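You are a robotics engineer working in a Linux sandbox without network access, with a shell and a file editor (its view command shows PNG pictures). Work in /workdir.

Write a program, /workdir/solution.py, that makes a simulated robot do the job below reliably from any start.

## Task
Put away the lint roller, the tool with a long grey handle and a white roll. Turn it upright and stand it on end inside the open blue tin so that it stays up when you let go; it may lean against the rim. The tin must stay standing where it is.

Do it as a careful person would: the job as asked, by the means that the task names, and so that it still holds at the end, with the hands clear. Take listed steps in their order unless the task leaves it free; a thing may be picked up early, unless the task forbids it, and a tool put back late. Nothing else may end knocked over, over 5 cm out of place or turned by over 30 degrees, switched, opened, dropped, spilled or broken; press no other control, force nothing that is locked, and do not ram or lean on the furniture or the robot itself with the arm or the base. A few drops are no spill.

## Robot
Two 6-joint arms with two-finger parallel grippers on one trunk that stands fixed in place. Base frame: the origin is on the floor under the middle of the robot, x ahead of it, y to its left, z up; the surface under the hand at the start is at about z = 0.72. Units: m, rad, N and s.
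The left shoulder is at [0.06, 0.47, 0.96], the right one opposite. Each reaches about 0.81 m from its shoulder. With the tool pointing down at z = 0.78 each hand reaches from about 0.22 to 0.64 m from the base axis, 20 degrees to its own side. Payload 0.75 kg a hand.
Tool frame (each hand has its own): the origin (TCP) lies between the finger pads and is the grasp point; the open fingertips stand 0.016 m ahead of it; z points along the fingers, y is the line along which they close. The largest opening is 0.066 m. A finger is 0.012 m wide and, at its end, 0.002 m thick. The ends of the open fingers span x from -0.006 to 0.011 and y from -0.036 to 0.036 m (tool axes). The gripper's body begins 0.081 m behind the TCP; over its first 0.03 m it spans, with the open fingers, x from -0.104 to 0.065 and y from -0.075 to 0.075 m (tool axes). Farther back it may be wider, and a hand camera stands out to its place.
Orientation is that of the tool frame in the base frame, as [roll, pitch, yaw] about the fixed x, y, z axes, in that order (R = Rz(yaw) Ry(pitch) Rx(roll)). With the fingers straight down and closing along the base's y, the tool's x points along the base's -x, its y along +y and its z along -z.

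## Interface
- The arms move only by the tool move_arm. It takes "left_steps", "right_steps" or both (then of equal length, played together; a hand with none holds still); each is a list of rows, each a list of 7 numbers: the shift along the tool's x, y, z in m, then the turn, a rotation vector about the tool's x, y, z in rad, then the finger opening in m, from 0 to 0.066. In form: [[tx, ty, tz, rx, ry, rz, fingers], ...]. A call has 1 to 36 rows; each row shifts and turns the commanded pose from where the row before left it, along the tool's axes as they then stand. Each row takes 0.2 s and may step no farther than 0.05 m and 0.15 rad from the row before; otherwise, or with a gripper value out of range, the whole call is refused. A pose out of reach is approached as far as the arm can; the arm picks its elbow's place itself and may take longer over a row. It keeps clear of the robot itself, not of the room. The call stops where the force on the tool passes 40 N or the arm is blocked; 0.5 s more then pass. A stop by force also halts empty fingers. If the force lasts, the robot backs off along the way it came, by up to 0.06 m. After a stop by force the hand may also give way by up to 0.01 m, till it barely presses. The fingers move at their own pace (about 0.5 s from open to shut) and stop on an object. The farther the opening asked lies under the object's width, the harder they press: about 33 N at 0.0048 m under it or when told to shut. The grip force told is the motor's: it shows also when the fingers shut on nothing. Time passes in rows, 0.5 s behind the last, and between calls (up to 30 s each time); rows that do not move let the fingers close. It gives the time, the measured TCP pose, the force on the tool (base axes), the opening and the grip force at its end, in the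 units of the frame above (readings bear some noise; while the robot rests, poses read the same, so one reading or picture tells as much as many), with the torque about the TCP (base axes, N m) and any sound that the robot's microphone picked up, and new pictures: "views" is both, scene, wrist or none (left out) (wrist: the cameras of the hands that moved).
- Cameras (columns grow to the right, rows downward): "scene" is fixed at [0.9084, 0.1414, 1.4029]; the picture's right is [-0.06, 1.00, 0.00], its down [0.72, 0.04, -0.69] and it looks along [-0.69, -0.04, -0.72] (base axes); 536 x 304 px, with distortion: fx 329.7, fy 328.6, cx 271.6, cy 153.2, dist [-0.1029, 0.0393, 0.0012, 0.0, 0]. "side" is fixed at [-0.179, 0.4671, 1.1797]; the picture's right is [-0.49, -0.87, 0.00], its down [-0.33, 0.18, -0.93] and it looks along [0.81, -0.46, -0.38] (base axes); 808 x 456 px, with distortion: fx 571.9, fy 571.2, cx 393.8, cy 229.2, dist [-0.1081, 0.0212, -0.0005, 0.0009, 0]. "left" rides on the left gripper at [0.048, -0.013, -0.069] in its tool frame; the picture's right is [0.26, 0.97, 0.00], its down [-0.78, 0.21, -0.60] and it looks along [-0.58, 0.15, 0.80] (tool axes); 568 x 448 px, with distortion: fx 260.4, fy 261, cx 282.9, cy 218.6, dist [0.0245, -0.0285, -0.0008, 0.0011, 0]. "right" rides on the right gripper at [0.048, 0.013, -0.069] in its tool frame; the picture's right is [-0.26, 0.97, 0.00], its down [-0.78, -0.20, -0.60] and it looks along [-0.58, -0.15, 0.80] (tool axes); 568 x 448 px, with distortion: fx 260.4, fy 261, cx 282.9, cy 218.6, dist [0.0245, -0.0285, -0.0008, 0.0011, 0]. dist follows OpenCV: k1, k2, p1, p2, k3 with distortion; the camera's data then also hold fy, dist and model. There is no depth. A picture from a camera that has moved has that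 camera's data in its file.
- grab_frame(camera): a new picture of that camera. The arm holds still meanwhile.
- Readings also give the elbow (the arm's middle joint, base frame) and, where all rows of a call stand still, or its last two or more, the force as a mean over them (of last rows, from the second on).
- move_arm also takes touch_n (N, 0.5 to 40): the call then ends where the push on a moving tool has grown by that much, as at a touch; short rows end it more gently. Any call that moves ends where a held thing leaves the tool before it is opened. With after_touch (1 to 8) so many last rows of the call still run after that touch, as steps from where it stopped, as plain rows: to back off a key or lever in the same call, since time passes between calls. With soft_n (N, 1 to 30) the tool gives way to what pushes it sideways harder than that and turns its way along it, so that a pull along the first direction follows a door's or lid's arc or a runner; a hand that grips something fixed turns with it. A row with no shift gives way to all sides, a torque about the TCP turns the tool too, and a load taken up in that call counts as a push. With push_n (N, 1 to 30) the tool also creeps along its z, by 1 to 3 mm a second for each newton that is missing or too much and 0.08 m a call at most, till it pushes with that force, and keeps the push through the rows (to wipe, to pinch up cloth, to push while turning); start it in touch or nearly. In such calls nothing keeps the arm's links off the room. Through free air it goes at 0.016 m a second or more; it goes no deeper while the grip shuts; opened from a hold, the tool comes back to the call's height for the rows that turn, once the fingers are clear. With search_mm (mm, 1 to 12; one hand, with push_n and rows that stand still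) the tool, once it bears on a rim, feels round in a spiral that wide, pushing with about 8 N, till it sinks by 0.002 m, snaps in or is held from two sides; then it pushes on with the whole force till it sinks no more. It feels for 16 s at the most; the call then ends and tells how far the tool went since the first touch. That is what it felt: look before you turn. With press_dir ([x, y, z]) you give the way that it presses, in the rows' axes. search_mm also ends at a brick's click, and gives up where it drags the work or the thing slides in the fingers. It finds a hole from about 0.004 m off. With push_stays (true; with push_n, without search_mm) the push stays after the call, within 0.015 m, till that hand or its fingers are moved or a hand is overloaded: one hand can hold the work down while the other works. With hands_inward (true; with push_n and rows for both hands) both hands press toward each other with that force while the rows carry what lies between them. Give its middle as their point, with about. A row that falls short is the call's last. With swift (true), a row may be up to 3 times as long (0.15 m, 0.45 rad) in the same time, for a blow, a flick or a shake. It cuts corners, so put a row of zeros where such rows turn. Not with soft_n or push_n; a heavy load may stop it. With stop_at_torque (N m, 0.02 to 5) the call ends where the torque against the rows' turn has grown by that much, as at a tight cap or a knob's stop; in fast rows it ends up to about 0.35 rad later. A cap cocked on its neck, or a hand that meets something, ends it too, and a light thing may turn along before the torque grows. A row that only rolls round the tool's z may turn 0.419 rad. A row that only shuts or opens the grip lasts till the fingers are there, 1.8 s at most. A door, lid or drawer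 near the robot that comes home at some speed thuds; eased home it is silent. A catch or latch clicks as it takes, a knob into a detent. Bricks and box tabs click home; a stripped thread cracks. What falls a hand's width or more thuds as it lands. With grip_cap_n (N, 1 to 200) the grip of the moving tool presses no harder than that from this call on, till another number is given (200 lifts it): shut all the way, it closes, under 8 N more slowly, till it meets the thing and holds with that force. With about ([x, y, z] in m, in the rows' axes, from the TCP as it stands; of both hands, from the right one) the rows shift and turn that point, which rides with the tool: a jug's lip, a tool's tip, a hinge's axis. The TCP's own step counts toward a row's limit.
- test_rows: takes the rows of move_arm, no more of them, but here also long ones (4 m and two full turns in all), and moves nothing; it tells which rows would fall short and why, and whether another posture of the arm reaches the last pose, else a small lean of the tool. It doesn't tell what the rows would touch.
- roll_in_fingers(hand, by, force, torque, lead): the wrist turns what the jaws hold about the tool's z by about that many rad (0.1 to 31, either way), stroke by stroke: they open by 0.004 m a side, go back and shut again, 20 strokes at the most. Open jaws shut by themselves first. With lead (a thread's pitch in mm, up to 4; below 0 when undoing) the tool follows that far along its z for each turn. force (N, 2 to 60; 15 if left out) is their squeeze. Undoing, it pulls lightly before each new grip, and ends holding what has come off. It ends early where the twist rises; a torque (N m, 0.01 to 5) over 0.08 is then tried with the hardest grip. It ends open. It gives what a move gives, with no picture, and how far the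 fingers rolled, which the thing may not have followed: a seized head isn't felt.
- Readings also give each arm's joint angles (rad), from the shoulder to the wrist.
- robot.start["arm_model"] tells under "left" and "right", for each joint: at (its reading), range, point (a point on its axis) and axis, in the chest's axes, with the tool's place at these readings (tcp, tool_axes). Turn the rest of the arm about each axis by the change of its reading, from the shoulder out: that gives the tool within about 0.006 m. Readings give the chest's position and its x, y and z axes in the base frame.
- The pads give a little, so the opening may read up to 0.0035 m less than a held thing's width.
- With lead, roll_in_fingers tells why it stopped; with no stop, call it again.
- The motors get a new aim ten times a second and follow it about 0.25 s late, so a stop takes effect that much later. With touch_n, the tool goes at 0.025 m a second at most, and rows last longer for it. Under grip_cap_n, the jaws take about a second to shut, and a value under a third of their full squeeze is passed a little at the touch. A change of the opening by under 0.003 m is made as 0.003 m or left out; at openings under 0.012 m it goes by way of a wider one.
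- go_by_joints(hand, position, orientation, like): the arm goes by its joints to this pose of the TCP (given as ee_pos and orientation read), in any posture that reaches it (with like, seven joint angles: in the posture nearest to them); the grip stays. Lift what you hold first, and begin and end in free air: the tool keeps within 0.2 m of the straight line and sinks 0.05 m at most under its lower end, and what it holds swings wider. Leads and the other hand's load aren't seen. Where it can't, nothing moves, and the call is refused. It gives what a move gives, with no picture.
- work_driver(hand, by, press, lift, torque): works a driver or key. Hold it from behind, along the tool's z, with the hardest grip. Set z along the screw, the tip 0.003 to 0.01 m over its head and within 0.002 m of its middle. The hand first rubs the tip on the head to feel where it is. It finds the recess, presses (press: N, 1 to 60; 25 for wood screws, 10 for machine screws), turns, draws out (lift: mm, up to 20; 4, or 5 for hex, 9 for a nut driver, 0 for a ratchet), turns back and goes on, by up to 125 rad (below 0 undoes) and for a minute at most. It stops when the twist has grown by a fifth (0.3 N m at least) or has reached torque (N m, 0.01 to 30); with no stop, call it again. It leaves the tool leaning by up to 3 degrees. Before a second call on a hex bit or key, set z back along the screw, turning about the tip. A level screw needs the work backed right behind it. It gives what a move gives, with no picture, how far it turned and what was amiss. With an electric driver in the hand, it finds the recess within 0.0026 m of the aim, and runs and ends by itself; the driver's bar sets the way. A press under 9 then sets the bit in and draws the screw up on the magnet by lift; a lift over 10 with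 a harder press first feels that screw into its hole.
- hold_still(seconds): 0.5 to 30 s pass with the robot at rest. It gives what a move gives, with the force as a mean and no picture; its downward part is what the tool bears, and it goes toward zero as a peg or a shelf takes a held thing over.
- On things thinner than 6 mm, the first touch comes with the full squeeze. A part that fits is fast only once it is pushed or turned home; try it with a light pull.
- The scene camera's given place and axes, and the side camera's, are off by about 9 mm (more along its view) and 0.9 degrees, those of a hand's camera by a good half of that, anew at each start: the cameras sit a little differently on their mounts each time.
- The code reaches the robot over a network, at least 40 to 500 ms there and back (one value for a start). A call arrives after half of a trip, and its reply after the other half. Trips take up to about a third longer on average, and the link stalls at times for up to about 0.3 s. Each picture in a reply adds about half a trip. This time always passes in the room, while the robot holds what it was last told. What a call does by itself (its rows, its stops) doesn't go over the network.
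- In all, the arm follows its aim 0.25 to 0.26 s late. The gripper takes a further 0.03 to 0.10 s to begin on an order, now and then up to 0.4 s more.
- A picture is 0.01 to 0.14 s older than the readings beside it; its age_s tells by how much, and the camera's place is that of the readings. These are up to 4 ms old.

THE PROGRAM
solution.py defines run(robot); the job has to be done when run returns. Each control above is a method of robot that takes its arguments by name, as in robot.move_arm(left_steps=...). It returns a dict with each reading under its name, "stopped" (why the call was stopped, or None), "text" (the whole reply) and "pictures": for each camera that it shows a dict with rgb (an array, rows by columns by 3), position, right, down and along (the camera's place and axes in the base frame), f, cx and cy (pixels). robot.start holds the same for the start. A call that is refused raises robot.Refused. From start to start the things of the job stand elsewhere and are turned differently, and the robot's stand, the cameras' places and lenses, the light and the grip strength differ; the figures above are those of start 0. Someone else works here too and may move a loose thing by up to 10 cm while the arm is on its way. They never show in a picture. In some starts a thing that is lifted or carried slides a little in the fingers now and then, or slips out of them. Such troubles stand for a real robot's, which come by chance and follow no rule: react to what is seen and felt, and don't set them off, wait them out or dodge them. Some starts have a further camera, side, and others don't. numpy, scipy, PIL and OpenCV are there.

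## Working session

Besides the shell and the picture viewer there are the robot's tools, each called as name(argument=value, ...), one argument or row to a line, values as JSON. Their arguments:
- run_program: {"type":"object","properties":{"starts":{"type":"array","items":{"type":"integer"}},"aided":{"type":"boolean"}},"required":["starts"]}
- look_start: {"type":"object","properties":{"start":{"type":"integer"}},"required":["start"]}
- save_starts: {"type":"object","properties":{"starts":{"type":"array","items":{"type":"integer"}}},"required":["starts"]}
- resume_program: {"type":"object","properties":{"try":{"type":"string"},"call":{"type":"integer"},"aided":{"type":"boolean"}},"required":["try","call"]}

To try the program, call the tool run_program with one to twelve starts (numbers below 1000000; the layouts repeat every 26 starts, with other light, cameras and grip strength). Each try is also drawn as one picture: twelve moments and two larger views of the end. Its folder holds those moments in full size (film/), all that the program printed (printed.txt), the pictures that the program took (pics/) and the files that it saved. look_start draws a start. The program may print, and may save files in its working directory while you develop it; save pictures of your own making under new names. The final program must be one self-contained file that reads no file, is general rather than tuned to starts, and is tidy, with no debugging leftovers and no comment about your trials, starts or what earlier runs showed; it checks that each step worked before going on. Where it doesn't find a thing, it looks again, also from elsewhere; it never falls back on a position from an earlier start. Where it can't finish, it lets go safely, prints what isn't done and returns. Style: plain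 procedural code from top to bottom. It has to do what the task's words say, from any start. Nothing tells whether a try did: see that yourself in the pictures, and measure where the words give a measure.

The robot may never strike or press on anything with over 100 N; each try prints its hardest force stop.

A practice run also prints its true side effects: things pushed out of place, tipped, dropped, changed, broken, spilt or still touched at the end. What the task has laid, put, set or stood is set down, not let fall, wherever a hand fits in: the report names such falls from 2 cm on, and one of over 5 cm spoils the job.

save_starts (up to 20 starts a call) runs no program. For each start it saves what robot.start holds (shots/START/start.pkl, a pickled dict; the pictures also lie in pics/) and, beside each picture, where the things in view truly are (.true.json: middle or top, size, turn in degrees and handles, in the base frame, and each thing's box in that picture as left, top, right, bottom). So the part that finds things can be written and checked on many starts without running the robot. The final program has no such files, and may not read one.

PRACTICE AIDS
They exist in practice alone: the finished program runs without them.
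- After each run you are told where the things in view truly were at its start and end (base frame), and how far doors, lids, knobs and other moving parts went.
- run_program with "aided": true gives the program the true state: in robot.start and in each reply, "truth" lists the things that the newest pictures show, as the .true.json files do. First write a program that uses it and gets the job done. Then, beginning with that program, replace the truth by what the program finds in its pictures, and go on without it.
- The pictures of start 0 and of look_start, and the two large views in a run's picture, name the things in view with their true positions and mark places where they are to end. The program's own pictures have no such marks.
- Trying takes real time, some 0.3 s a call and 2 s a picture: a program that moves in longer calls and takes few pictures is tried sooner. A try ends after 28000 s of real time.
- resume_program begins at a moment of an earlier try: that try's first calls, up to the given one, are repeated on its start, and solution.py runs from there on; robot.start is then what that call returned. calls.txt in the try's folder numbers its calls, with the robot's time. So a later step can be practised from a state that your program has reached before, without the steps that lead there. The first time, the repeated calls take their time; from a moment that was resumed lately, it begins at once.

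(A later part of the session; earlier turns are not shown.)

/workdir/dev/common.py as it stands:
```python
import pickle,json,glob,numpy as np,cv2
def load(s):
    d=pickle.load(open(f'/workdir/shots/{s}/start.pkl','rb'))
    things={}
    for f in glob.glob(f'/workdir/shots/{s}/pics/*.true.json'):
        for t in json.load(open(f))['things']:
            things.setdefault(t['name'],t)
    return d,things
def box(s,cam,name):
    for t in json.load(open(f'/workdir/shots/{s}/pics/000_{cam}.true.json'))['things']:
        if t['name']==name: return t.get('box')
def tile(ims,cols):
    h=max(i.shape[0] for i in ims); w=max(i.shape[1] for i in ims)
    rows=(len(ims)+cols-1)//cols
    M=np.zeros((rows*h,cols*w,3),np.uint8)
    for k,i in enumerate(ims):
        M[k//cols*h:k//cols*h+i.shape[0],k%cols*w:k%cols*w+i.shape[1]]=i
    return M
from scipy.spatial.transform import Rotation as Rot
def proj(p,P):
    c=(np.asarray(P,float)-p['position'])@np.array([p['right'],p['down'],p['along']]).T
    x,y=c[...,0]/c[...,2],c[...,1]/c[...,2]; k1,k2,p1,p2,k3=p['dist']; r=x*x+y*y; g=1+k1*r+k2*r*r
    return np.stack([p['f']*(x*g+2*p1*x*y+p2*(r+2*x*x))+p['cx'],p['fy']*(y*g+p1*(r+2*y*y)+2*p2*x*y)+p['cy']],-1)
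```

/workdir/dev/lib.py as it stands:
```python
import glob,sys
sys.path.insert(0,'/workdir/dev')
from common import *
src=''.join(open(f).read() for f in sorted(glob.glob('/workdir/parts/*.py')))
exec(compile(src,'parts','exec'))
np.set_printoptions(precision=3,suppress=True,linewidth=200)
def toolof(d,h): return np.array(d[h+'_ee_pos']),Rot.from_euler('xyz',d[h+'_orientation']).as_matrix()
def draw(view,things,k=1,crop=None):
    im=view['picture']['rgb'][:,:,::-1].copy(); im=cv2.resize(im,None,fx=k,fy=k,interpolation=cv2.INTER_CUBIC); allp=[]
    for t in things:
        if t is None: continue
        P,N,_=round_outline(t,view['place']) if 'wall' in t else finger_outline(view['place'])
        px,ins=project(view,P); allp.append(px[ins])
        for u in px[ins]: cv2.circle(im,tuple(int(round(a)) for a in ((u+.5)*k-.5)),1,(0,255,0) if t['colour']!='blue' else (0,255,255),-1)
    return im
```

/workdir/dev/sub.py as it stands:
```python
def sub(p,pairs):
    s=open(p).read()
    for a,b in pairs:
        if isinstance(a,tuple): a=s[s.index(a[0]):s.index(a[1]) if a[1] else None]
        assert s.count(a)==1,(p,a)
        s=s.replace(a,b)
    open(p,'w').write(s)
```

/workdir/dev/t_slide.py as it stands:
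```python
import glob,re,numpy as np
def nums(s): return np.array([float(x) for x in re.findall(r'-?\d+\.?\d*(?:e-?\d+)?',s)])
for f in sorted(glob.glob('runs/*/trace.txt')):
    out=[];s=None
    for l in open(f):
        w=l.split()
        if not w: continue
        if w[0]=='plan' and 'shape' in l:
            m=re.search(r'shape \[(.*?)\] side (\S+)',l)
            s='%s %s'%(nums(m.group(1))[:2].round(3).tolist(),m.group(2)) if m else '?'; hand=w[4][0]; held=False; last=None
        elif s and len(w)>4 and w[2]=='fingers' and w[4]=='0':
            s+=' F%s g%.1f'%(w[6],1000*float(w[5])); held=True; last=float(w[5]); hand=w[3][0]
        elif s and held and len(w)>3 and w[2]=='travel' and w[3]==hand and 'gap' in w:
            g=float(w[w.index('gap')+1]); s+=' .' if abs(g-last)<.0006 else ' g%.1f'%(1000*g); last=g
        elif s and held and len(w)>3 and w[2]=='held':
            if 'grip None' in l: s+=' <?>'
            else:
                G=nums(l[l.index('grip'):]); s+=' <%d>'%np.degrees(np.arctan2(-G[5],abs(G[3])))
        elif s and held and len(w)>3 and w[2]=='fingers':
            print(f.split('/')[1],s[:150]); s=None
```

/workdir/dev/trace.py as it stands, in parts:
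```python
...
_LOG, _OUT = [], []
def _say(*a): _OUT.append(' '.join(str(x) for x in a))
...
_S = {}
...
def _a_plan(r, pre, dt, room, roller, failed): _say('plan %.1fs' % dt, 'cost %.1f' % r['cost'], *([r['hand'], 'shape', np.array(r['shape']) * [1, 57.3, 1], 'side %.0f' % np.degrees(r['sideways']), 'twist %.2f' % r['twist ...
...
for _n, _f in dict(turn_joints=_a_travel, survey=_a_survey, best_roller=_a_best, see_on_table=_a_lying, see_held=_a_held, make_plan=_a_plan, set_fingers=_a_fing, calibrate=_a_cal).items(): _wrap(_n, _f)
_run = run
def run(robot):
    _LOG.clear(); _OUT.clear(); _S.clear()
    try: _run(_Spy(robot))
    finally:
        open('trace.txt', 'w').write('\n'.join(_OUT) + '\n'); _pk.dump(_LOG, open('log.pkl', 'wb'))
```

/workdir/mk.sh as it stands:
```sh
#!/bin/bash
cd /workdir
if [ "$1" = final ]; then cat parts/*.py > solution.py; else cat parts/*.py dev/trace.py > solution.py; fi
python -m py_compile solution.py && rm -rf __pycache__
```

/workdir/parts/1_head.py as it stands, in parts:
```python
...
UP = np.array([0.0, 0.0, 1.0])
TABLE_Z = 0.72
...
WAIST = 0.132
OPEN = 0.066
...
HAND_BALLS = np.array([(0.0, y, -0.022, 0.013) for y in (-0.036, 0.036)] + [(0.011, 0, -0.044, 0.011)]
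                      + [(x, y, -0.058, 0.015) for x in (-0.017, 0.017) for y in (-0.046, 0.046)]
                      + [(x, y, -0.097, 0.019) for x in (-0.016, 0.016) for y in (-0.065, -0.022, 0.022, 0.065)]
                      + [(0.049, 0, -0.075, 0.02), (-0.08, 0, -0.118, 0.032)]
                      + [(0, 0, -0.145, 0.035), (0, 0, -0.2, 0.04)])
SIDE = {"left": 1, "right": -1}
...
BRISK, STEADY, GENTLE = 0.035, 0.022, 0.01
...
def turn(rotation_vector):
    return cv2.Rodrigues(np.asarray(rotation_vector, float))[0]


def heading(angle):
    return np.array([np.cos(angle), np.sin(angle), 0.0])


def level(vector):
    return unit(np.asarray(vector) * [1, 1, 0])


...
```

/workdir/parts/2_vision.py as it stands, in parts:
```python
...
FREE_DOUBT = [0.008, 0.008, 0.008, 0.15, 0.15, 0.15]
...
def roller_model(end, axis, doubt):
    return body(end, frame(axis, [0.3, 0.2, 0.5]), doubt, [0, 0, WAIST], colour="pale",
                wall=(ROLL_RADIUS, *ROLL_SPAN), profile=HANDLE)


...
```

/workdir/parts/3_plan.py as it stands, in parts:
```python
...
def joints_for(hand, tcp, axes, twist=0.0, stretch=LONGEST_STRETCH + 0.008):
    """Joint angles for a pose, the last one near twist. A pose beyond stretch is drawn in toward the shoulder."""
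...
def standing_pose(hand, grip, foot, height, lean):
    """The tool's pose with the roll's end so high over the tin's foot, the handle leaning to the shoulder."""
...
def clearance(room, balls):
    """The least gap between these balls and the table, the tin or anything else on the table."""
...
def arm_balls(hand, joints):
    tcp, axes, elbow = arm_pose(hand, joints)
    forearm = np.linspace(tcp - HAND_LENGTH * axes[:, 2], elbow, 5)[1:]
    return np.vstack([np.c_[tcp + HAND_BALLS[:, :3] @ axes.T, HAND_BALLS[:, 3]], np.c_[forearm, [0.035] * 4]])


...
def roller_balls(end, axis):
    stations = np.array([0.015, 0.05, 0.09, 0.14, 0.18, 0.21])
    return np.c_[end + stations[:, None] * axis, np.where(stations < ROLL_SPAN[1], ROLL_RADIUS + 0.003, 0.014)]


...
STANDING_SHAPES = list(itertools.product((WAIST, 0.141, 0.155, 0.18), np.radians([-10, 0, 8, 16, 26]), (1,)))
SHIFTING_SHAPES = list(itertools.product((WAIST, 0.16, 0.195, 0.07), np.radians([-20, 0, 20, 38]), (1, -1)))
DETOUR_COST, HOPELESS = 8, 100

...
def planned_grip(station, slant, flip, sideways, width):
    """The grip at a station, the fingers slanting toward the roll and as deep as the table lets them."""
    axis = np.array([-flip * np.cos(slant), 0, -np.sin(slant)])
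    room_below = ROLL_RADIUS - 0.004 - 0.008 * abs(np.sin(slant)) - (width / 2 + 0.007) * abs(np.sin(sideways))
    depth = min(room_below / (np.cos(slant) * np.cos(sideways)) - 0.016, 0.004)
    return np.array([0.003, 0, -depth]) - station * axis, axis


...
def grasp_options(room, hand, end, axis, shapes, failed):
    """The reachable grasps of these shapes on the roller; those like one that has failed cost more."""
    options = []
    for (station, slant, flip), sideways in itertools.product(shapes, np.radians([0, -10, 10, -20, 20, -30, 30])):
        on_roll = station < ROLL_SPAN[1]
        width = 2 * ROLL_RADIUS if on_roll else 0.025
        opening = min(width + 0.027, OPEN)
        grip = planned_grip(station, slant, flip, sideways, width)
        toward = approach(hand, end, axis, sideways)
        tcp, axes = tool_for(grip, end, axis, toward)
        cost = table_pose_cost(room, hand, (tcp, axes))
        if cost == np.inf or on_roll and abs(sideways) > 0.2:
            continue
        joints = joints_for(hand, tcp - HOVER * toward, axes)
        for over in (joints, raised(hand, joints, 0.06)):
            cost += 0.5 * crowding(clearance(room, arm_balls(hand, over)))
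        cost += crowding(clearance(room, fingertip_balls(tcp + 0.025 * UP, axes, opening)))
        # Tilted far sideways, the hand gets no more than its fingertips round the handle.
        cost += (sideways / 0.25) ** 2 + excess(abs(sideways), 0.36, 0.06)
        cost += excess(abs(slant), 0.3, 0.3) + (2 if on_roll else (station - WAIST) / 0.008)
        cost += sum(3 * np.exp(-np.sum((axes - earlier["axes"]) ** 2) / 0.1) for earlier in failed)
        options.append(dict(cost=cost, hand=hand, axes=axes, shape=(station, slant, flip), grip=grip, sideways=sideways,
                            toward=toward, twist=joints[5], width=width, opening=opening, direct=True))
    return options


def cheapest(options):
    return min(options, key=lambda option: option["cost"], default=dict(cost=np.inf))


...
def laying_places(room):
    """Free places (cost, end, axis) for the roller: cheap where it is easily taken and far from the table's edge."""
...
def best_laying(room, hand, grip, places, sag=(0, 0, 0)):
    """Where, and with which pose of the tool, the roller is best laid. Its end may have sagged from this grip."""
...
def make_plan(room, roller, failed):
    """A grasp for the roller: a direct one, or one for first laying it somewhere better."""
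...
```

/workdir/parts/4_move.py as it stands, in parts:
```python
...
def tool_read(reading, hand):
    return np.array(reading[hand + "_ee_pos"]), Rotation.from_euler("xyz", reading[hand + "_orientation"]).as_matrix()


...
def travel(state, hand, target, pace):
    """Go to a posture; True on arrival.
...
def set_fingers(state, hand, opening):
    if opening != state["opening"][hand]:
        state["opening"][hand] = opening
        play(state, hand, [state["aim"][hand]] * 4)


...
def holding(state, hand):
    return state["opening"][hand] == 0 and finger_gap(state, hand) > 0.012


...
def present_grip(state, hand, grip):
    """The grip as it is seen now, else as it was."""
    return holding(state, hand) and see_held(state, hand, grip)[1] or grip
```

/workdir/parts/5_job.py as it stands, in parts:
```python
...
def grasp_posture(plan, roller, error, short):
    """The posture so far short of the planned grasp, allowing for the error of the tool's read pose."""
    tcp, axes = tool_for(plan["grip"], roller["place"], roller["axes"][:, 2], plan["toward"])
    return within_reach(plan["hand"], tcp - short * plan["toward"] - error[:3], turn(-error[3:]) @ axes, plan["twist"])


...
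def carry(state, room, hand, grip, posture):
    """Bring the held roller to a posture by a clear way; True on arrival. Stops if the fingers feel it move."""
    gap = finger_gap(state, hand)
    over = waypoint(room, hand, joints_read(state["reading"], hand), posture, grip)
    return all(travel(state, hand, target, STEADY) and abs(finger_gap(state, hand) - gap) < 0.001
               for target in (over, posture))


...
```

```bash
cd /workdir && python dev/t_slide.py | grep ^029; python dev/brief.py runs/029_start17 runs/029_start36 runs/029_start22 | cut -c1-210; grep -h "SHORT" runs/029*/trace.txt | cut -c1-200; for d in runs/029*; do echo $d $(python dev/brief.py $d | grep -E "travel|max F" | tr -s ' ' | tr '\n' ';'); done
```

```text
029_start1031 [0.132, 0.0] 10 F22.0 g23.2 . <6> . . . . <8> . <8> . <8> . <9> . <9>
029_start13 [0.132, 26.002] 0 F29.4 g22.4 . <37> . . <39> . <39> . <39> . <38> . <39>
029_start14 [0.132, 26.002] 0 F32.9 g23.4 . <39> g22.4 <40> . . <40> . <40> . <40> . <40> . <40>
029_start16 [0.132, 8.001] 10 F26.9 g20.1 . <9> . . <4> . <3> . <3> . <4> . <4>
029_start17 [0.132, 0.0] 10 F27.1 g22.2 g0.0
029_start17 [0.195, -20.001] 30 F26.7 g28.2 . . <-11> . . . <10> . <19> . . . .
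029_start17 [0.132, 26.002] 0 F27.2 g21.8 . <28> . . <30> . <30> . <30> . <30> . <30> . <31>
029_start18 [0.132, 26.002] 0 F28.4 g23.0 . <27> . . <28> . <28> . <28> . <28> . <29>
029_start21 [0.132, 8.001] 0 F28.7 g20.4 . <6> . . <7> . <7> . <7> . <7> . <7>
029_start36 [0.18, 26.002] 20 F33.6 g27.9 g27.0 . <51> . . <65> . . . . <68> . <70> . <70> . <70> . <70>
029_start7 [0.132, 0.0] 10 F25.3 g20.2 . <4> . . . . <2> . <2> . <2> . <2> . <2>
029_start8 [0.132, 0.0] -10 F33.0 g20.8 . <-3> . . <0> . <0> . <0> . <0> . <0>
029_start84 [0.132, 8.001] 0 F28.4 g20.0 g21.3 <24> . . <23> . <23> . <22> . <22> . <22>
== runs/029_start17
   #9 survey (array([120,  82, 128, 116]), 'err', array([ 5., -4., -1.])) TRUE c [0.582, 0.365, 0.746] yaw -169.0 tilt 0 mounts ['right']
   plan 0.3s cost 7.5 left shape [0.132 0. 1. ] side 10 twist -0.47 direct True failed 0
   #16 lying [ 73 120 110] [ 2.4 -3.2 -2.7 -0.4 -4.6  1.3]
   #22 lying [ 76 108  95] [ 3.6 -1.4 -3.5  0.6 -4.2  1.1]
   #27 lying [ 69 103  79] [ 3.5 -1.5 -3.9  0.5 -2.6  2.3]
   #31 shut 0.0222 27.1
   !! STOP stopped in row 11 (left hand): the held thing left the tool; the commanded pose is now the measured one
   #43 survey (array([104,  69, 127, 110]), 'err', array([ 5., -1., -1.])) TRUE c [0.591, 0.423, 0.746] yaw -177.0 tilt 144 
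   plan 4.3s cost 26.0 left shape [ 0.195 -20.001 -1. ] side 30 twist 2.66 direct False failed 0
   #49 lying [109  97 102] [ 1.6 -3.4 -5.9 -1.9 -2.  -0. ]
   #55 lying [ 96 100  83] [ 0.3 -3.6 -5.4 -0.7 -2.6 -0.7]
   #60 lying [77 97 70] [ 1.3 -3.6 -5.7 -0.2 -1.3  0. ]
   #64 shut 0.0282 26.7
   #70 held slant -11 st 0.192 gap 0.0282 e-f [ 55 441  55] seen [47 97 67] relerr [-4.  2. -4.] tilt 145
   #78 held slant 10 st 0.200 gap 0.0282 e-f [148 332  18] seen [ 80 114 101] relerr [ 1.  5. -4.] tilt 148
   #83 held slant 19 st 0.200 gap 0.0278 e-f [136 364  26] seen [ 51 109 107] relerr [ 1.  2. -2.] tilt 139
   #96 survey (array([125, 119, 127, 120]), 'err', array([ 8.,  1., -1.])) TRUE c [0.485, 0.268, 0.746] yaw 52.0 tilt 162 
   plan 0.4s cost 0.9 left shape [ 0.132 26.002 1. ] side 0 twist 1.25 direct True failed 0
   #102 lying [ 82 114 122] [-0.6 -6.7 -5.1 -2.2  0.2  0. ]
   #108 lying [ 65 102 112] [-1.3 -7.2 -4.6 -2.4  1.4  0.1]
   #113 lying [57 94 91] [-1.  -6.1 -4.  -1.9  1.5 -0.4]
   #116 shut 0.0218 27.2
   #121 held slant 29 st 0.122 gap 0.0218 e-f [123 377  90] seen [47 89 95] relerr [2. 4. 0.] tilt 161
   #129 held slant 31 st 0.116 gap 0.0218 e-f [ -7 -12 172] seen [ 62  91 118] relerr [ 1. -1. -3.] tilt 88
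   #134 held slant 31 st 0.116 gap 0.0218 e-f [  7   3 134] seen [ 78 112 116] relerr [ 1. -1. -3.] tilt 90
   #139 held slant 31 st 0.116 gap 0.0218 e-f [  0   0 136] seen [ 72 115 116] relerr [ 1. -1. -3.] tilt 90
   #144 held slant 31 st 0.117 gap 0.0218 e-f [-1  3 87] seen [ 69 114  93] relerr [ 1. -1. -3.] tilt 90
   #149 held slant 31 st 0.116 gap 0.0218 e-f [-8  0 36] seen [65 77 83] relerr [ 0.  0. -3.] tilt 91
   #154 held slant 31 st 0.116 gap 0.0218 e-f [ 1 -4  7] seen [55 64 69] relerr [ 0.  0. -3.] tilt 89
   #164 survey (array([60, 59, 64, 74]), 'err', array([ 8., -3., -2.])) TRUE c [0.43, -0.022, 0.832] yaw -42.0 tilt 90 
   max F (30.0, 0.574)
== runs/029_start36
   #7 survey (array([121, 118, 128, 126]), 'err', array([-1.,  2., -1.])) TRUE c [0.497, 0.074, 0.746] yaw 111.0 tilt 0 
   plan 2.6s cost 10.3 right shape [ 0.18 26.002 1. ] side 20 twist 1.56 direct True failed 0
   #13 lying [ 73  92 122] [-1.4 -3.6 -1.2  1.3  1.4 -0.8]
   #19 lying [ 64  85 120] [-0.9 -3.5 -0.8  1.5  1.  -0.7]
   #24 lying [ 47  86 114] [-0.1 -2.9 -2.   0.9  0.4 -1.3]
   #27 shut 0.0279 33.6
   #33 held slant 51 st 0.176 gap 0.027 e-f [  9 357  17] seen [111  57 103] relerr [-2.  6. -3.] tilt 27
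   #39 held slant 65 st 0.209 gap 0.0264 e-f [ 28 358  26] seen [37 55 48] relerr [ -7.  23. -21.] tilt 41
   !! STOP stopped in row 13 (right hand): the force on the tool passed its limit at 40 N (the readings are from after the stop); the commanded pose is now the measured one
   #48 held slant 68 st 0.187 gap 0.026 e-f [  9   3 195] seen [39 93 62] relerr [ 4.  1. -3.] tilt 93
   #53 held slant 71 st 0.186 gap 0.026 e-f [  1   3 142] seen [ 57 103  95] relerr [ 1.  0. -2.] tilt 93
   #58 held slant 70 st 0.186 gap 0.026 e-f [ 0 -3 91] seen [68 98 88] relerr [ 2.  2. -2.] tilt 90
   #63 held slant 70 st 0.187 gap 0.026 e-f [ 0 -2 37] seen [40 62 71] relerr [ 1.  1. -4.] tilt 90
   #68 held slant 71 st 0.186 gap 0.026 e-f [1 1 5] seen [34 51 60] relerr [ 1.  1. -2.] tilt 90
   #78 survey (array([24, 68, 64, 76]), 'err', array([ 4.,  2., -2.])) TRUE c [0.466, -0.185, 0.832] yaw 160.0 tilt 90 
   max F (40.0, 0.578)
== runs/029_start22
   #7 survey (array([122,  89, 132, 117]), 'err', array([-1., -2.,  0.])) TRUE c [0.53, 0.095, 0.746] yaw -150.0 tilt 0 mounts ['left']
   plan 0.3s cost 5.3 left shape [0.132 8.001 1. ] side -20 twist -0.85 direct True failed 0
   #13 lying None
   #21 survey (array([106,  59, 122,  97]), 'err', array([-1., -1.,  0.])) TRUE c [0.613, 0.052, 0.746] yaw -154.0 tilt 54 mounts ['left']
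   plan 2.4s cost inf
   max F (25.0, 0.537)
runs/029_start1031 max F (32.0, 0.578);
runs/029_start13 max F (29.0, 0.559);
runs/029_start14 max F (25.0, 0.534);
runs/029_start16 max F (24.0, 0.511);
runs/029_start17 max F (30.0, 0.574);
runs/029_start18 max F (18.0, 0.463);
runs/029_start21 max F (31.0, 0.56);
runs/029_start22 max F (25.0, 0.537);
runs/029_start36 max F (40.0, 0.578);
runs/029_start7 max F (38.0, 0.582);
runs/029_start8 max F (26.0, 0.56);
runs/029_start84 max F (32.0, 0.564);
```

```bash
cd /workdir && grep -E "^#(2[7-9]|3[0-9]|4[0-4]) |STOP" runs/029_start36/trace.txt | cut -c1-230; grep -E "travel" runs/029_start7/trace.txt | sed -n 9,18p | cut -c1-230
cat > dev/t_mc.py <<'EOF'
from lib import *
import time,pickle,os
R=pickle.load(open('rooms.pkl','rb'))
part=int(sys.argv[1]); N=int(sys.argv[2])
for s,(room,rol) in enumerate(R):
    if s%2!=part: continue
    rng=np.random.default_rng(s); n=0
    while n<N:
        d=rng.uniform(.05,.1)*heading(rng.uniform(0,2*np.pi)); ax=turn(UP*rng.uniform(-.12,.12))@level(rol['axes'][:,2])
        c=rol['place']+.1085*rol['axes'][:,2]+d; c[2]=.7455; end=c-.1085*ax
        if clearance(room,roller_balls(end+.03*UP,ax))<.005 or not .35<c[0]<.68: continue
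        n+=1
        r=dict(room,near_side=min(room['foot'][0],end[0]+.08*ax[0]))
        t=time.time(); p=make_plan(r,roller_model(end,ax,FREE_DOUBT),[])
        print(s,n,'c',c[:2],'yaw %.0f'%np.degrees(np.arctan2(-ax[1],-ax[0])),'cost %.1f'%p['cost'],*(['D' if p['direct'] else 'L',p['hand'][0],'st %.3f sl %.0f fl %d side %.0f'%(p['shape'][0],np.degrees(p['shape'][1]),p['shape'][2],np.degrees(p['sideways'])),'clr %.3f'%clearance(r,arm_balls(p['hand'],grasp_posture(p,p['roller'],np.zeros(6),0)))] if 'hand' in p else ['X']),'%.1fs'%(time.time()-t),flush=True)
EOF
cd dev; (python t_mc.py 0 16 > /tmp/a.txt & python t_mc.py 1 16 > /tmp/b.txt; wait); cat /tmp/a.txt /tmp/b.txt > mc0.txt; wc -l mc0.txt; grep -c " D " mc0.txt; grep -c " L " mc0.txt; grep " X " mc0.txt; python - <<'EOF'
import re
for l in open('mc0.txt'):
    c=float(re.search(r'cost (\S+)',l)[1])
    if 22<c<1e9: print(l.strip())
EOF
```

```text
#27 43.3 fingers right 0 0.0279 33.6
#28 46.8 travel r to [0.519 0.012 0.819] dp [ 2. -2. -5.] way [-0.    -0.12  -0.003 -0.037  0.116  0.055] lead [ -2. -52.  11.   9.  -7.  -5.] F 11 st 0.581 gap 0.027 j5 0.393
#29 48.2 travel r to [0.52  0.011 0.808] dp [3. 1. 8.] way [ 0.001 -0.006  0.038  0.013 -0.037 -0.009] lead [ -1. -48.  23.   3. -12.  -6.] F 40 st 0.578 gap 0.027 j5 0.408
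#33 0.0 held 0.6s grip (array([ 0.109, -0.015,  0.138]), array([-0.625,  0.075, -0.777])) end-foot [  9. 357.  17.] c [0.503 0.069 0.785] ax [ 0.268 -0.859  0.436] seen [111.  57. 103.] tin (array([ 0.465, -0.195,  0.72 ]), array(
#34 54.2 travel r to [0.521 0.012 0.882] dp [1. 1. 4.] way [ 0.    -0.109 -0.003 -0.025  0.075  0.047] lead [ -1. -51.  12.  -1. -11.   4.] F 20 st 0.580 gap 0.0264 j5 0.38
#35 55.9 travel r to [0.522 0.012 0.875] dp [1. 0. 1.] way [ 0.     0.005  0.026  0.003 -0.028 -0.   ] lead [  1.  -0.  25.  -1. -19.   6.] F 10 st 0.579 gap 0.0264 j5 0.387
#39 0.0 held 0.9s grip (array([ 0.086, -0.018,  0.19 ]), array([-0.415,  0.095, -0.905])) end-foot [ 28. 358.  26.] c [0.511 0.091 0.813] ax [ 0.146 -0.771  0.62 ] seen [37. 55. 48.] tin (array([ 0.468, -0.184,  0.72 ]), array([72
   !! STOP stopped in row 13 (right hand): the force on the tool passed its limit at 40 N (the readings are from after the stop); the commanded pose is now the measured one
#40 62.5 travel r to [0.522 0.012 0.945] dp [1. 1. 2.] way [ 0.002 -0.109 -0.003 -0.015  0.041  0.038] lead [0. 0. 0. 0. 0. 0.] F 5 st 0.582 gap 0.0264 j5 0.365
#41 70.5 travel r to [ 0.446 -0.118  1.163] dp [-4. -2. 10.] way [ 0.022 -0.463 -0.003 -0.365  0.57  -1.469] lead [  2. -10. -23.  -4.  14.  -8.] F 36 st 0.581 gap 0.026 j5 0.0
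#42 72.7 travel r to [ 0.464 -0.102  1.096] dp [-1. -3.  8.] way [-0.001  0.036  0.208  0.    -0.22  -0.004] lead [ 3. 22.  2. -2. -3.  5.] F 9 st 0.559 gap 0.026 j5 -0.002
#43 75.2 travel r to [ 0.466 -0.192  1.095] dp [-2. -2.  7.] way [-0.136 -0.204  0.322  0.002 -0.103  0.01 ] lead [ -1. -17.  -3.  -2.  -0.   6.] F 26 st 0.514 gap 0.026 j5 0.005
#44 80.4 travel l to [0.335 0.023 1.   ] dp [0. 1. 1.] way [-0.561  0.9   -0.123  0.03  -1.039 -0.031] lead [ -3.   6.  -7. -11. -14.   5.] F 15 st 0.424 gap 0.066 j5 -0.016
#33 42.2 travel l to [0.583 0.132 0.908] dp [ 3. -3. 13.] way [ 0.013 -0.168 -0.003 -0.034 -0.106 -0.08 ] lead [  4. -38.   3.  -2.  -9.  -2.] F 38 st 0.582 gap 0.0202 j5 -0.147
#34 44.8 travel l to [0.568 0.137 0.82 ] dp [ 2. -0.  1.] way [ 0.001  0.021  0.291  0.002 -0.283  0.002] lead [ 1.  2. 13. -1. -9.  3.] F 5 st 0.552 gap 0.0202 j5 -0.147
#35 50.8 travel l to [0.492 0.198 1.003] dp [-0.  2.  4.] way [ 0.053 -0.684  1.192 -0.147 -1.701 -0.344] lead [  0. -24.  10.  -4. -15.  -3.] F 17 st 0.316 gap 0.02 j5 0.0
#36 55.7 travel l to [ 0.462 -0.075  1.019] dp [-0. -1. -1.] way [-0.375  0.41  -0.751  0.     0.344  0.001] lead [ -1.   4.  -7.   6.  -2. -13.] F 21 st 0.484 gap 0.02 j5 0.01
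#37 58.9 travel r to [ 0.282 -0.248  0.999] dp [-2. -1.  3.] way [ 0.312  0.195  0.581 -0.021 -1.034  0.021] lead [  0.  20.   5.  -2. -13.   5.] F 8 st 0.249 gap 0.066 j5 -0.003
#42 63.8 travel l to [ 0.428 -0.108  0.978] dp [ 1. -1. -1.] way [-0.067  0.108 -0.008  0.01  -0.145  0.044] lead [ -3.   3.  -4.   2. -19.   2.] F 18 st 0.487 gap 0.02 j5 -0.003
#47 68.2 travel l to [ 0.426 -0.11   0.927] dp [-0. -1.  1.] way [-0.004  0.102  0.006 -0.003 -0.115 -0.022] lead [ -2.   2.  11.  -6. -16.  -1.] F 5 st 0.487 gap 0.0198 j5 -0.002
#52 72.8 travel l to [ 0.424 -0.111  0.878] dp [ 2. -0.  2.] way [-0.002  0.108 -0.021 -0.002 -0.08  -0.008] lead [ -4.   1.  -1.  -3. -14.  -5.] F 17 st 0.492 gap 0.0198 j5 0.002
#57 76.9 travel l to [ 0.422 -0.111  0.847] dp [-2. -2.  2.] way [-0.004  0.072 -0.019  0.003 -0.046 -0.003] lead [ -2.   4.  -4.  -4. -13.  -3.] F 20 st 0.496 gap 0.0198 j5 -0.007
#63 84.9 travel l to [ 0.374 -0.037  0.853] dp [ 1. -2.  6.] way [ 0.001 -0.18   0.443  0.    -0.264 -0.001] lead [  0. -29.  16.   0. -17.  -0.] F 18 st 0.410 gap 0.066 j5 -0.003
416 mc0.txt
334
79
8 1 c [0.666 0.146] yaw -110 cost inf X 3.0s
22 10 c [0.618 0.055] yaw -150 cost inf X 2.2s
22 11 c [0.618 0.071] yaw -151 cost inf X 2.2s
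12 5 c [0.663 0.19 ] yaw -142 cost 26.6 L l st 0.132 sl -20 fl 1 side -30 clr 0.032 1.0s
17 2 c [0.58 0.42] yaw -168 cost 27.4 L l st 0.160 sl -20 fl 1 side 30 clr 0.004 4.3s
17 16 c [0.568 0.418] yaw -171 cost 31.4 L l st 0.195 sl -20 fl 1 side 30 clr 0.003 4.1s
25 1 c [0.515 0.241] yaw -122 cost 53.7 L l st 0.132 sl 0 fl 1 side 0 clr 0.038 4.2s
25 2 c [0.526 0.242] yaw -122 cost 53.7 L l st 0.132 sl 0 fl -1 side 0 clr 0.045 4.2s
25 3 c [0.48  0.144] yaw -123 cost 53.8 L l st 0.132 sl 0 fl 1 side 0 clr 0.045 4.2s
25 4 c [0.464 0.18 ] yaw -112 cost 53.7 L l st 0.132 sl 0 fl 1 side 0 clr 0.045 4.2s
25 5 c [0.472 0.175] yaw -123 cost 53.7 L l st 0.132 sl 0 fl 1 side 0 clr 0.045 4.2s
25 6 c [0.394 0.197] yaw -114 cost 53.7 L l st 0.132 sl 0 fl 1 side 0 clr 0.040 4.4s
25 7 c [0.432 0.19 ] yaw -117 cost 53.7 L l st 0.132 sl 0 fl 1 side 0 clr 0.045 4.3s
25 8 c [0.404 0.188] yaw -116 cost 53.7 L l st 0.132 sl 0 fl 1 side 0 clr 0.045 4.3s
25 9 c [0.446 0.183] yaw -116 cost 53.7 L l st 0.132 sl 0 fl 1 side 0 clr 0.045 4.1s
25 10 c [0.545 0.25 ] yaw -123 cost 53.8 L l st 0.132 sl -20 fl 1 side 0 clr 0.045 3.9s
25 11 c [0.397 0.225] yaw -124 cost 53.7 L l st 0.132 sl 0 fl -1 side 0 clr 0.045 4.2s
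25 12 c [0.552 0.259] yaw -116 cost 53.9 L l st 0.132 sl 0 fl -1 side 0 clr 0.042 4.1s
25 13 c [0.381 0.197] yaw -120 cost 53.7 L l st 0.132 sl 0 fl 1 side 0 clr 0.045 4.5s
25 14 c [0.512 0.296] yaw -124 cost 54.5 L l st 0.132 sl -20 fl -1 side 10 clr 0.024 3.9s
25 15 c [0.362 0.257] yaw -122 cost 53.7 L l st 0.132 sl 0 fl -1 side 0 clr 0.045 4.6s
25 16 c [0.524 0.188] yaw -124 cost 54.0 L l st 0.132 sl 0 fl -1 side 0 clr 0.045 4.1s
```

```bash
cd /workdir/dev && grep -E "^#(32|41) " ../runs/029_start7/trace.txt | cut -c1-420; grep -E "lying" ../runs/029_start7/trace.txt | cut -c1-200; cat > t_shape.py <<'EOF'
from lib import *
for st in (0.03,0.07,WAIST,.16,.195):
    s='%.3f '%st
    for sl in (-50,-38,-20,0,20,38,50):
        for fl in (1,-1):
            e,a=planned_grip(st,np.radians(sl),fl,0,.025)
            B=HAND_BALLS[[2,*range(7,len(HAND_BALLS))]]
            t=(B[:,:3]-e)@a; r=np.linalg.norm(B[:,:3]-e-t[:,None]*a,axis=1)
            d=np.minimum(np.hypot(np.maximum(r-.0255,0),np.maximum(np.abs(t-.054)-.05,0)),np.hypot(np.maximum(r-.013,0),np.maximum(np.abs(t-.16)-.06,0)))-B[:,3]
            s+=' %d/%+d:%3d'%(sl,fl,1000*d.min())
    print(s)
EOF
python t_shape.py; grep -E " L " mc0.txt | grep -oE "st .* side -?[0-9]+" | sed 's/ side.*//' | sort | uniq -c | sort -rn
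```

```text
#32 0.0 held 0.7s grip (array([ 0.134, -0.015,  0.007]), array([-0.992,  0.098, -0.083])) end-foot [ 31. 349.  85.] c [0.537 0.177 0.807] ax [ 0.449 -0.893  0.019] seen [87. 63. 98.] tin (array([ 0.458, -0.075,  0.72 ]), array([76., 84., 84.])) all [array([87., 63., 98.]), array([80., 62., 98.]), array([80., 62., 98.])] TRUE c [0.541, 0.177, 0.807] yaw 117.0 tilt 2 tin [0.459, -0.075, 0.775]
#41 0.0 held 0.7s grip (array([ 0.129,  0.023, -0.01 ]), array([-0.988,  0.152, -0.043])) end-foot [ 23.  35. 174.] c [ 0.485 -0.038  1.003] ax [ 0.07  -0.003  0.998] seen [ 73. 103.  55.] tin (array([ 0.455, -0.072,  0.72 ]), array([78., 84., 84.])) all [array([34.,  9.,  5.]), array([10., 44.,  5.]), array([ 73., 103.,  55.])] TRUE c [0.489, -0.04, 1.007] yaw 174.0 tilt 88 tin [0.459, -0.075, 0.775]
#13 0.0 lying 0.5s c [0.54  0.184 0.746] ax [ 0.476 -0.88   0.004] seen [ 76. 101. 119.] err [-2.7  2.1 -1.  -4.6 -2.   6. ] all [array([ 76., 101., 119.]), array([ 63., 102., 119.])] TRUE c [0.539, 0
#19 0.0 lying 0.4s c [0.539 0.182 0.746] ax [ 0.475 -0.88  -0.003] seen [ 74.  72. 109.] err [-1.9  1.3 -0.6 -4.2 -2.2  5.6] all [array([ 74.,  72., 109.]), array([ 74.,  71., 108.])] TRUE c [0.539, 0
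#24 0.0 lying 0.4s c [0.538 0.181 0.746] ax [ 0.478 -0.878  0.001] seen [68. 77. 93.] err [-0.5  2.3  0.  -4.1 -2.2  6.2] all [array([68., 77., 93.]), array([68.,  0., 93.])] TRUE c [0.539, 0.179, 0.7
0.030  -50/+1: -1 -50/-1: -4 -38/+1: -5 -38/-1:  0 -20/+1: -1 -20/-1:  3 0/+1:  3 0/-1:  3 20/+1:  3 20/-1: -1 38/+1: -6 38/-1:-13 50/+1:-32 50/-1:-20
0.070  -50/+1:-11 -50/-1: -4 -38/+1: -9 -38/-1:  0 -20/+1: -1 -20/-1:  3 0/+1:  3 0/-1:  3 20/+1:  3 20/-1: -1 38/+1: -6 38/-1: -9 50/+1:-32 50/-1:-20
0.132  -50/+1:-20 -50/-1:-19 -38/+1:-17 -38/-1:-16 -20/+1:  0 -20/-1: 15 0/+1: 13 0/-1: 15 20/+1: 16 20/-1: 10 38/+1: 12 38/-1: -5 50/+1:  7 50/-1:-20
0.160  -50/+1:-20 -50/-1:-32 -38/+1:-17 -38/-1:-18 -20/+1:  5 -20/-1: 16 0/+1: 15 0/-1: 15 20/+1: 16 20/-1: 10 38/+1: 12 38/-1:  2 50/+1:  7 50/-1: -4
0.195  -50/+1:-20 -50/-1:-32 -38/+1: -8 -38/-1:-18 -20/+1: 10 -20/-1: 16 0/+1: 15 0/-1: 15 20/+1: 16 20/-1: 10 38/+1: 12 38/-1:  3 50/+1:  7 50/-1:  1
      8 st 53.7 L l st 0.132 sl 0 fl 1
      3 st 53.7 L l st 0.132 sl 0 fl -1
      2 st 9.7 L l st 0.132 sl -20 fl -1
      2 st 9.1 L l st 0.132 sl -20 fl -1
      2 st 8.7 L l st 0.132 sl -20 fl -1
      2 st 18.0 L l st 0.132 sl -20 fl -1
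      2 st 11.0 L l st 0.132 sl 0 fl -1
      2 st 11.0 L l st 0.132 sl -20 fl 1
      2 st 11.0 L l st 0.132 sl -20 fl -1
      2 st 10.4 L l st 0.132 sl 0 fl -1
      2 st 10.2 L l st 0.132 sl -20 fl -1
      2 st 10.0 L l st 0.132 sl -20 fl -1
      1 st 9.9 L l st 0.132 sl 20 fl -1
      1 st 9.9 L l st 0.070 sl -20 fl -1
      1 st 9.8 L l st 0.132 sl 0 fl -1
      1 st 9.6 L l st 0.132 sl -20 fl -1
      1 st 8.9 L l st 0.132 sl -20 fl -1
      1 st 54.5 L l st 0.132 sl -20 fl -1
      1 st 54.0 L l st 0.132 sl 0 fl -1
      1 st 53.9 L l st 0.132 sl 0 fl -1
      1 st 53.8 L l st 0.132 sl 0 fl 1
      1 st 53.8 L l st 0.132 sl -20 fl 1
      1 st 31.4 L l st 0.195 sl -20 fl 1
      1 st 27.4 L l st 0.160 sl -20 fl 1
      1 st 26.6 L l st 0.132 sl -20 fl 1
      1 st 22.0 L l st 0.132 sl 20 fl -1
      1 st 19.8 L l st 0.132 sl -20 fl -1
      1 st 19.3 L l st 0.132 sl -20 fl 1
      1 st 18.9 L l st 0.132 sl -20 fl -1
      1 st 17.6 L l st 0.132 sl -20 fl -1
      1 st 17.4 L l st 0.132 sl 0 fl -1
      1 st 15.3 L l st 0.132 sl -20 fl -1
      1 st 15.0 L r st 0.160 sl 20 fl -1
      1 st 14.8 L r st 0.132 sl 38 fl -1
      1 st 14.5 L l st 0.132 sl 20 fl -1
      1 st 14.1 L l st 0.070 sl 20 fl -1
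      1 st 13.6 L l st 0.132 sl -20 fl 1
      1 st 13.5 L l st 0.132 sl 38 fl -1
      1 st 13.2 L r st 0.132 sl 20 fl -1
      1 st 12.9 L l st 0.070 sl -20 fl -1
      1 st 12.6 L l st 0.132 sl -20 fl -1
      1 st 12.6 L l st 0.070 sl -20 fl -1
      1 st 12.5 L l st 0.132 sl 38 fl -1
      1 st 12.3 L l st 0.132 sl -20 fl 1
      1 st 12.2 L l st 0.132 sl -20 fl -1
      1 st 12.1 L l st 0.132 sl -20 fl 1
      1 st 11.6 L l st 0.070 sl -20 fl -1
      1 st 11.5 L l st 0.132 sl 20 fl -1
      1 st 11.3 L l st 0.070 sl 0 fl -1
      1 st 11.2 L l st 0.132 sl -20 fl 1
      1 st 11.1 L l st 0.132 sl -20 fl 1
      1 st 11.1 L l st 0.070 sl 0 fl -1
      1 st 10.9 L l st 0.132 sl -20 fl 1
      1 st 10.9 L l st 0.070 sl -20 fl -1
      1 st 10.8 L l st 0.132 sl 0 fl -1
      1 st 10.8 L l st 0.132 sl -20 fl -1
      1 st 10.7 L l st 0.132 sl -20 fl 1
      1 st 10.6 L l st 0.070 sl -20 fl -1
      1 st 10.3 L l st 0.132 sl 20 fl -1
      1 st 10.1 L l st 0.132 sl -20 fl -1
```

```bash
cd /workdir && python - <<'EOF'
import sys; sys.path.insert(0,'dev'); sys.dont_write_bytecode=True
from sub import sub
sub('parts/3_plan.py',[('''SHIFTING_SHAPES = list(itertools.product((WAIST, 0.16, 0.195, 0.07), np.radians([-20, 0, 20, 38]), (1, -1)))
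''','''SHIFTING_SHAPES = list(itertools.product((WAIST, 0.16, 0.195, 0.07), np.radians([-20, 0, 20]), (1, -1)))
# Steeper slants reach farther, but keep the hand's body clear of the roller only in these shapes.
SHIFTING_SHAPES += [(station, np.radians(slant), flip) for station, slant, flip in
                    [(WAIST, 38, 1), (0.16, 38, 1), (0.16, 38, -1), (0.195, 38, 1), (0.195, 38, -1), (0.195, 50, 1),
                     (0.07, -38, -1), (0.03, -38, -1)]]
'''),
('np.radians([0, -10, 10, -20, 20, -30, 30])','np.radians(np.arange(-40, 41, 10))')])
EOF
cd dev; cat > t_far.py <<'EOF'
from lib import *
import time,pickle
R=pickle.load(open('rooms.pkl','rb'))
cases=[(8,.666,.146,-110),(22,.618,.055,-150),(22,.618,.071,-151),(22,.613,.052,-154),(12,.663,.19,-142)]
for s,x,y,yaw in cases:
    room,_=R[s]; ax=-heading(np.radians(yaw)); end=np.array([x,y,.7455])-.1085*ax
    r=dict(room,near_side=min(room['foot'][0],end[0]+.08*ax[0]))
    t=time.time(); p=make_plan(r,roller_model(end,ax,FREE_DOUBT),[])
    print(s,x,y,yaw,'cost %.1f'%p['cost'],*(['D' if p['direct'] else 'L',p['hand'][0],'st %.3f sl %.0f fl %d side %.0f'%(p['shape'][0],np.degrees(p['shape'][1]),p['shape'][2],np.degrees(p['sideways'])),'clr %.3f'%clearance(r,arm_balls(p['hand'],grasp_posture(p,p['roller'],np.zeros(6),0))),grasp_posture(p,p['roller'],np.zeros(6),0)] if 'hand' in p else ['X']),'%.1fs'%(time.time()-t),flush=True)
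EOF
python t_far.py
```

```text
8 0.666 0.146 -110 cost 37.9 L l st 0.132 sl 20 fl -1 side -40 clr 0.027 [-0.359  1.095  0.995 -0.804  0.485  2.306] 4.4s
22 0.618 0.055 -150 cost 40.2 L l st 0.132 sl -20 fl 1 side -40 clr 0.026 [-0.624  1.128  0.926  0.198  0.329 -1.437] 2.7s
22 0.618 0.071 -151 cost 42.6 L l st 0.160 sl -20 fl 1 side -40 clr 0.026 [-0.552  1.147  0.886  0.005  0.342 -1.19 ] 2.6s
22 0.613 0.052 -154 cost 40.4 L l st 0.132 sl -20 fl 1 side -40 clr 0.026 [-0.617  1.123  0.937  0.033  0.315 -1.226] 2.5s
12 0.663 0.19 -142 cost 26.5 L l st 0.132 sl -20 fl 1 side -30 clr 0.032 [-0.426  1.074  0.973  0.183  0.487 -1.318] 1.1s
```

```bash
cd /workdir && ./mk.sh; cd dev; (python t_mc.py 0 16 > /tmp/a.txt & python t_mc.py 1 16 > /tmp/b.txt; wait); cat /tmp/a.txt /tmp/b.txt > mc1.txt; grep -c " X " mc1.txt; grep -E " L " mc1.txt | grep -oE " st 0.* side" | sort | uniq -c | sort -rn; diff <(sed 's/ clr.*//' mc0.txt) <(sed 's/ clr.*//' mc1.txt) | grep '^[<>]' | head -40
```

```text
0
     25  st 0.132 sl -20 fl -1 side
     13  st 0.132 sl -20 fl 1 side
     12  st 0.132 sl 0 fl -1 side
      9  st 0.132 sl 0 fl 1 side
      7  st 0.132 sl 20 fl -1 side
      6  st 0.070 sl -20 fl -1 side
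      3  st 0.160 sl 20 fl -1 side
      2  st 0.070 sl 0 fl -1 side
      2  st 0.030 sl -38 fl -1 side
      1  st 0.160 sl 38 fl -1 side
      1  st 0.160 sl -20 fl 1 side
      1  st 0.070 sl 20 fl -1 side
< 8 1 c [0.666 0.146] yaw -110 cost inf X 3.0s
> 8 1 c [0.666 0.146] yaw -110 cost 37.8 L l st 0.132 sl 20 fl -1 side -40
< 22 10 c [0.618 0.055] yaw -150 cost inf X 2.2s
< 22 11 c [0.618 0.071] yaw -151 cost inf X 2.2s
> 22 10 c [0.618 0.055] yaw -150 cost 40.2 L l st 0.132 sl -20 fl 1 side -40
> 22 11 c [0.618 0.071] yaw -151 cost 42.6 L l st 0.160 sl -20 fl 1 side -40
< 3 7 c [0.595 0.004] yaw 6 cost 12.5 L l st 0.132 sl 38 fl -1 side 20
> 3 7 c [0.595 0.004] yaw 6 cost 15.7 L l st 0.160 sl 38 fl -1 side 20
< 3 12 c [ 0.565 -0.001] yaw 7 cost 13.5 L l st 0.132 sl 38 fl -1 side 20
< 3 13 c [ 0.588 -0.029] yaw -2 cost 14.8 L r st 0.132 sl 38 fl -1 side -10
> 3 12 c [ 0.565 -0.001] yaw 7 cost 16.7 L l st 0.160 sl 20 fl -1 side 20
> 3 13 c [ 0.588 -0.029] yaw -2 cost 16.3 L r st 0.160 sl 20 fl -1 side -20
< 17 2 c [0.58 0.42] yaw -168 cost 27.4 L l st 0.160 sl -20 fl 1 side 30
> 17 2 c [0.58 0.42] yaw -168 cost 13.9 L l st 0.030 sl -38 fl -1 side 0
< 17 16 c [0.568 0.418] yaw -171 cost 31.4 L l st 0.195 sl -20 fl 1 side 30
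> 17 16 c [0.568 0.418] yaw -171 cost 13.3 L l st 0.030 sl -38 fl -1 side 0
```

resume_program(
  try="029_start22",
  call=17,
  aided=true,
)

```text
start 22: the program crashed; ended at 34 s after 0 calls; force stops 0; side effects: none; picture: runs/030_start22/film.png
truly, at the start (base frame, m): lint roller middle [0.53, 0.095, 0.746], turned -150.0 degrees; tin pegs top [0.451, -0.064, 0.724], turned -99.0 degrees; pegs tin middle [0.451, -0.064, 0.775], turned -99.0 degrees; radio tuning knob middle [0.436, 0.376, 0.776], turned to 0.0 degrees (shut 0.0, open 270.0); radio volume knob middle [0.437, 0.422, 0.776], turned to 0.0 degrees (shut 0.0, open 270.0); hand vacuum middle [0.639, -0.379, 0.796], turned -91.0 degrees; hand vacuum power button middle [0.637, -0.459, 0.872], slid to -0.0 (shut 0.0, open 0.002); radio middle [0.489, 0.473, 0.816], turned -91.0 degrees
truly, at the end (base frame, m): lint roller middle [0.613, 0.052, 0.746], turned -154.0 degrees; tin pegs top [0.451, -0.064, 0.724], turned -99.0 degrees; radio tuning knob middle [0.436, 0.376, 0.776], turned to 0.0 degrees (shut 0.0, open 270.0); radio volume knob middle [0.437, 0.422, 0.776], turned to 0.0 degrees (shut 0.0, open 270.0); radio middle [0.489, 0.473, 0.816], turned -91.0 degrees
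truly, parts that move: radio tuning knob turns from 0 (shut) to 270 (open) degrees: 0 at the start, 0 to 0 on the way, 0 at the end; radio volume knob turns from 0 (shut) to 270 (open) degrees: 0 at the start, 0 to 0 on the way, 0 at the end; hand vacuum power button slides from 0 (shut) to 2 (open) mm: -0 at the start, -0 to -0 on the way, -0 at the end
Traceback (most recent call last):
  File "solution.py", line 1215, in run
    try: _run(_Spy(robot))
         ~~~~^^^^^^^^^^^^^
  File "solution.py", line 1135, in run
    calibrate(state, hand, start["pictures"][hand])
                           ~~~~~~~~~~~~~~~~~^^^^^^
KeyError: 'left'
```

```bash
cd /workdir && python - <<'EOF'
import sys; sys.path.insert(0,'dev'); sys.dont_write_bytecode=True
from sub import sub
sub('dev/trace.py',[('''    _LOG.clear(); _OUT.clear(); _S.clear()
''','''    _LOG.clear(); _OUT.clear(); _S.clear()
    if len(robot.start.get('pictures', {})) < 3: robot.start['pictures'] = {c: robot.grab_frame(camera=c)['pictures'][c] for c in ('left', 'right', 'scene', 'side')}
'''),
('''_run = run
''','''_MODE = ''
_stand, _mk = stand_in_tin, make_plan
def stand_in_tin(state, room, hand, grip):
    if _MODE != 'onend' or _S.get('staged') or not holding(state, hand): return _stand(state, room, hand, grip)
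    _S['staged'] = True
    spot = tool_read(state['reading'], hand)[0] * [1, 1, 0] + TABLE_Z * UP
    post = lambda h: joints_for(hand, *standing_pose(hand, grip, spot, h, 0))
    carry(state, room, hand, grip, post(0.15))
    for h in (0.1, 0.04, 0.012, -0.001):
        grip = present_grip(state, hand, grip); travel(state, hand, post(h), STEADY if h > .03 else GENTLE)
    set_fingers(state, hand, OPEN); _say('STAGED')
    return grip
def make_plan(room, roller, failed):
    global SHIFTING_SHAPES, direct_plan
    if _MODE != 'shape' or _S.get('staged'): return _mk(room, roller, failed)
    end, axis = roller['place'], roller['axes'][:, 2]; places = laying_places(room); _S['staged'] = True
    G = [o for h in SIDE for o in grasp_options(room, h, end, axis, SHIFTING_SHAPES[-3:], [])]
    p = cheapest(dict(o, cost=o['cost'] + best_laying(room, o['hand'], o['grip'], places)['cost'], direct=False, roller=roller) for o in G)
    if p['cost'] > 60: return _mk(room, roller, failed)
    _a_plan(p, 0, 0, room, roller, failed); return p
_run = run
''')])
EOF
./mk.sh
```

```text
(no output)
```

resume_program(
  try="029_start22",
  call=17,
  aided=true,
)

```text
start 22: the program ran to its end; ended at 208 s after 122 calls; force stops 0; side effects: none; picture: runs/031_start22/film.png
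truly, at the start (base frame, m): lint roller middle [0.53, 0.095, 0.746], turned -150.0 degrees; tin pegs top [0.451, -0.064, 0.724], turned -99.0 degrees; pegs tin middle [0.451, -0.064, 0.775], turned -99.0 degrees; radio tuning knob middle [0.436, 0.376, 0.776], turned to 0.0 degrees (shut 0.0, open 270.0); radio volume knob middle [0.437, 0.422, 0.776], turned to 0.0 degrees (shut 0.0, open 270.0); hand vacuum middle [0.639, -0.379, 0.796], turned -91.0 degrees; hand vacuum power button middle [0.637, -0.459, 0.872], slid to -0.0 (shut 0.0, open 0.002); radio middle [0.489, 0.473, 0.816], turned -91.0 degrees
truly, at the end (base frame, m): lint roller middle [0.451, -0.063, 0.832], turned -147.0 degrees; tin pegs top [0.451, -0.064, 0.724], turned -99.0 degrees; radio tuning knob middle [0.436, 0.376, 0.776], turned to 0.0 degrees (shut 0.0, open 270.0); radio volume knob middle [0.437, 0.422, 0.776], turned to 0.0 degrees (shut 0.0, open 270.0)
truly, parts that move: radio tuning knob turns from 0 (shut) to 270 (open) degrees: 0 at the start, 0 to 0 on the way, 0 at the end; radio volume knob turns from 0 (shut) to 270 (open) degrees: 0 at the start, 0 to 0 on the way, 0 at the end; hand vacuum power button slides from 0 (shut) to 2 (open) mm: -0 at the start, -0 to -0 on the way, -0 at the end
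The lint roller stands in the tin.
```

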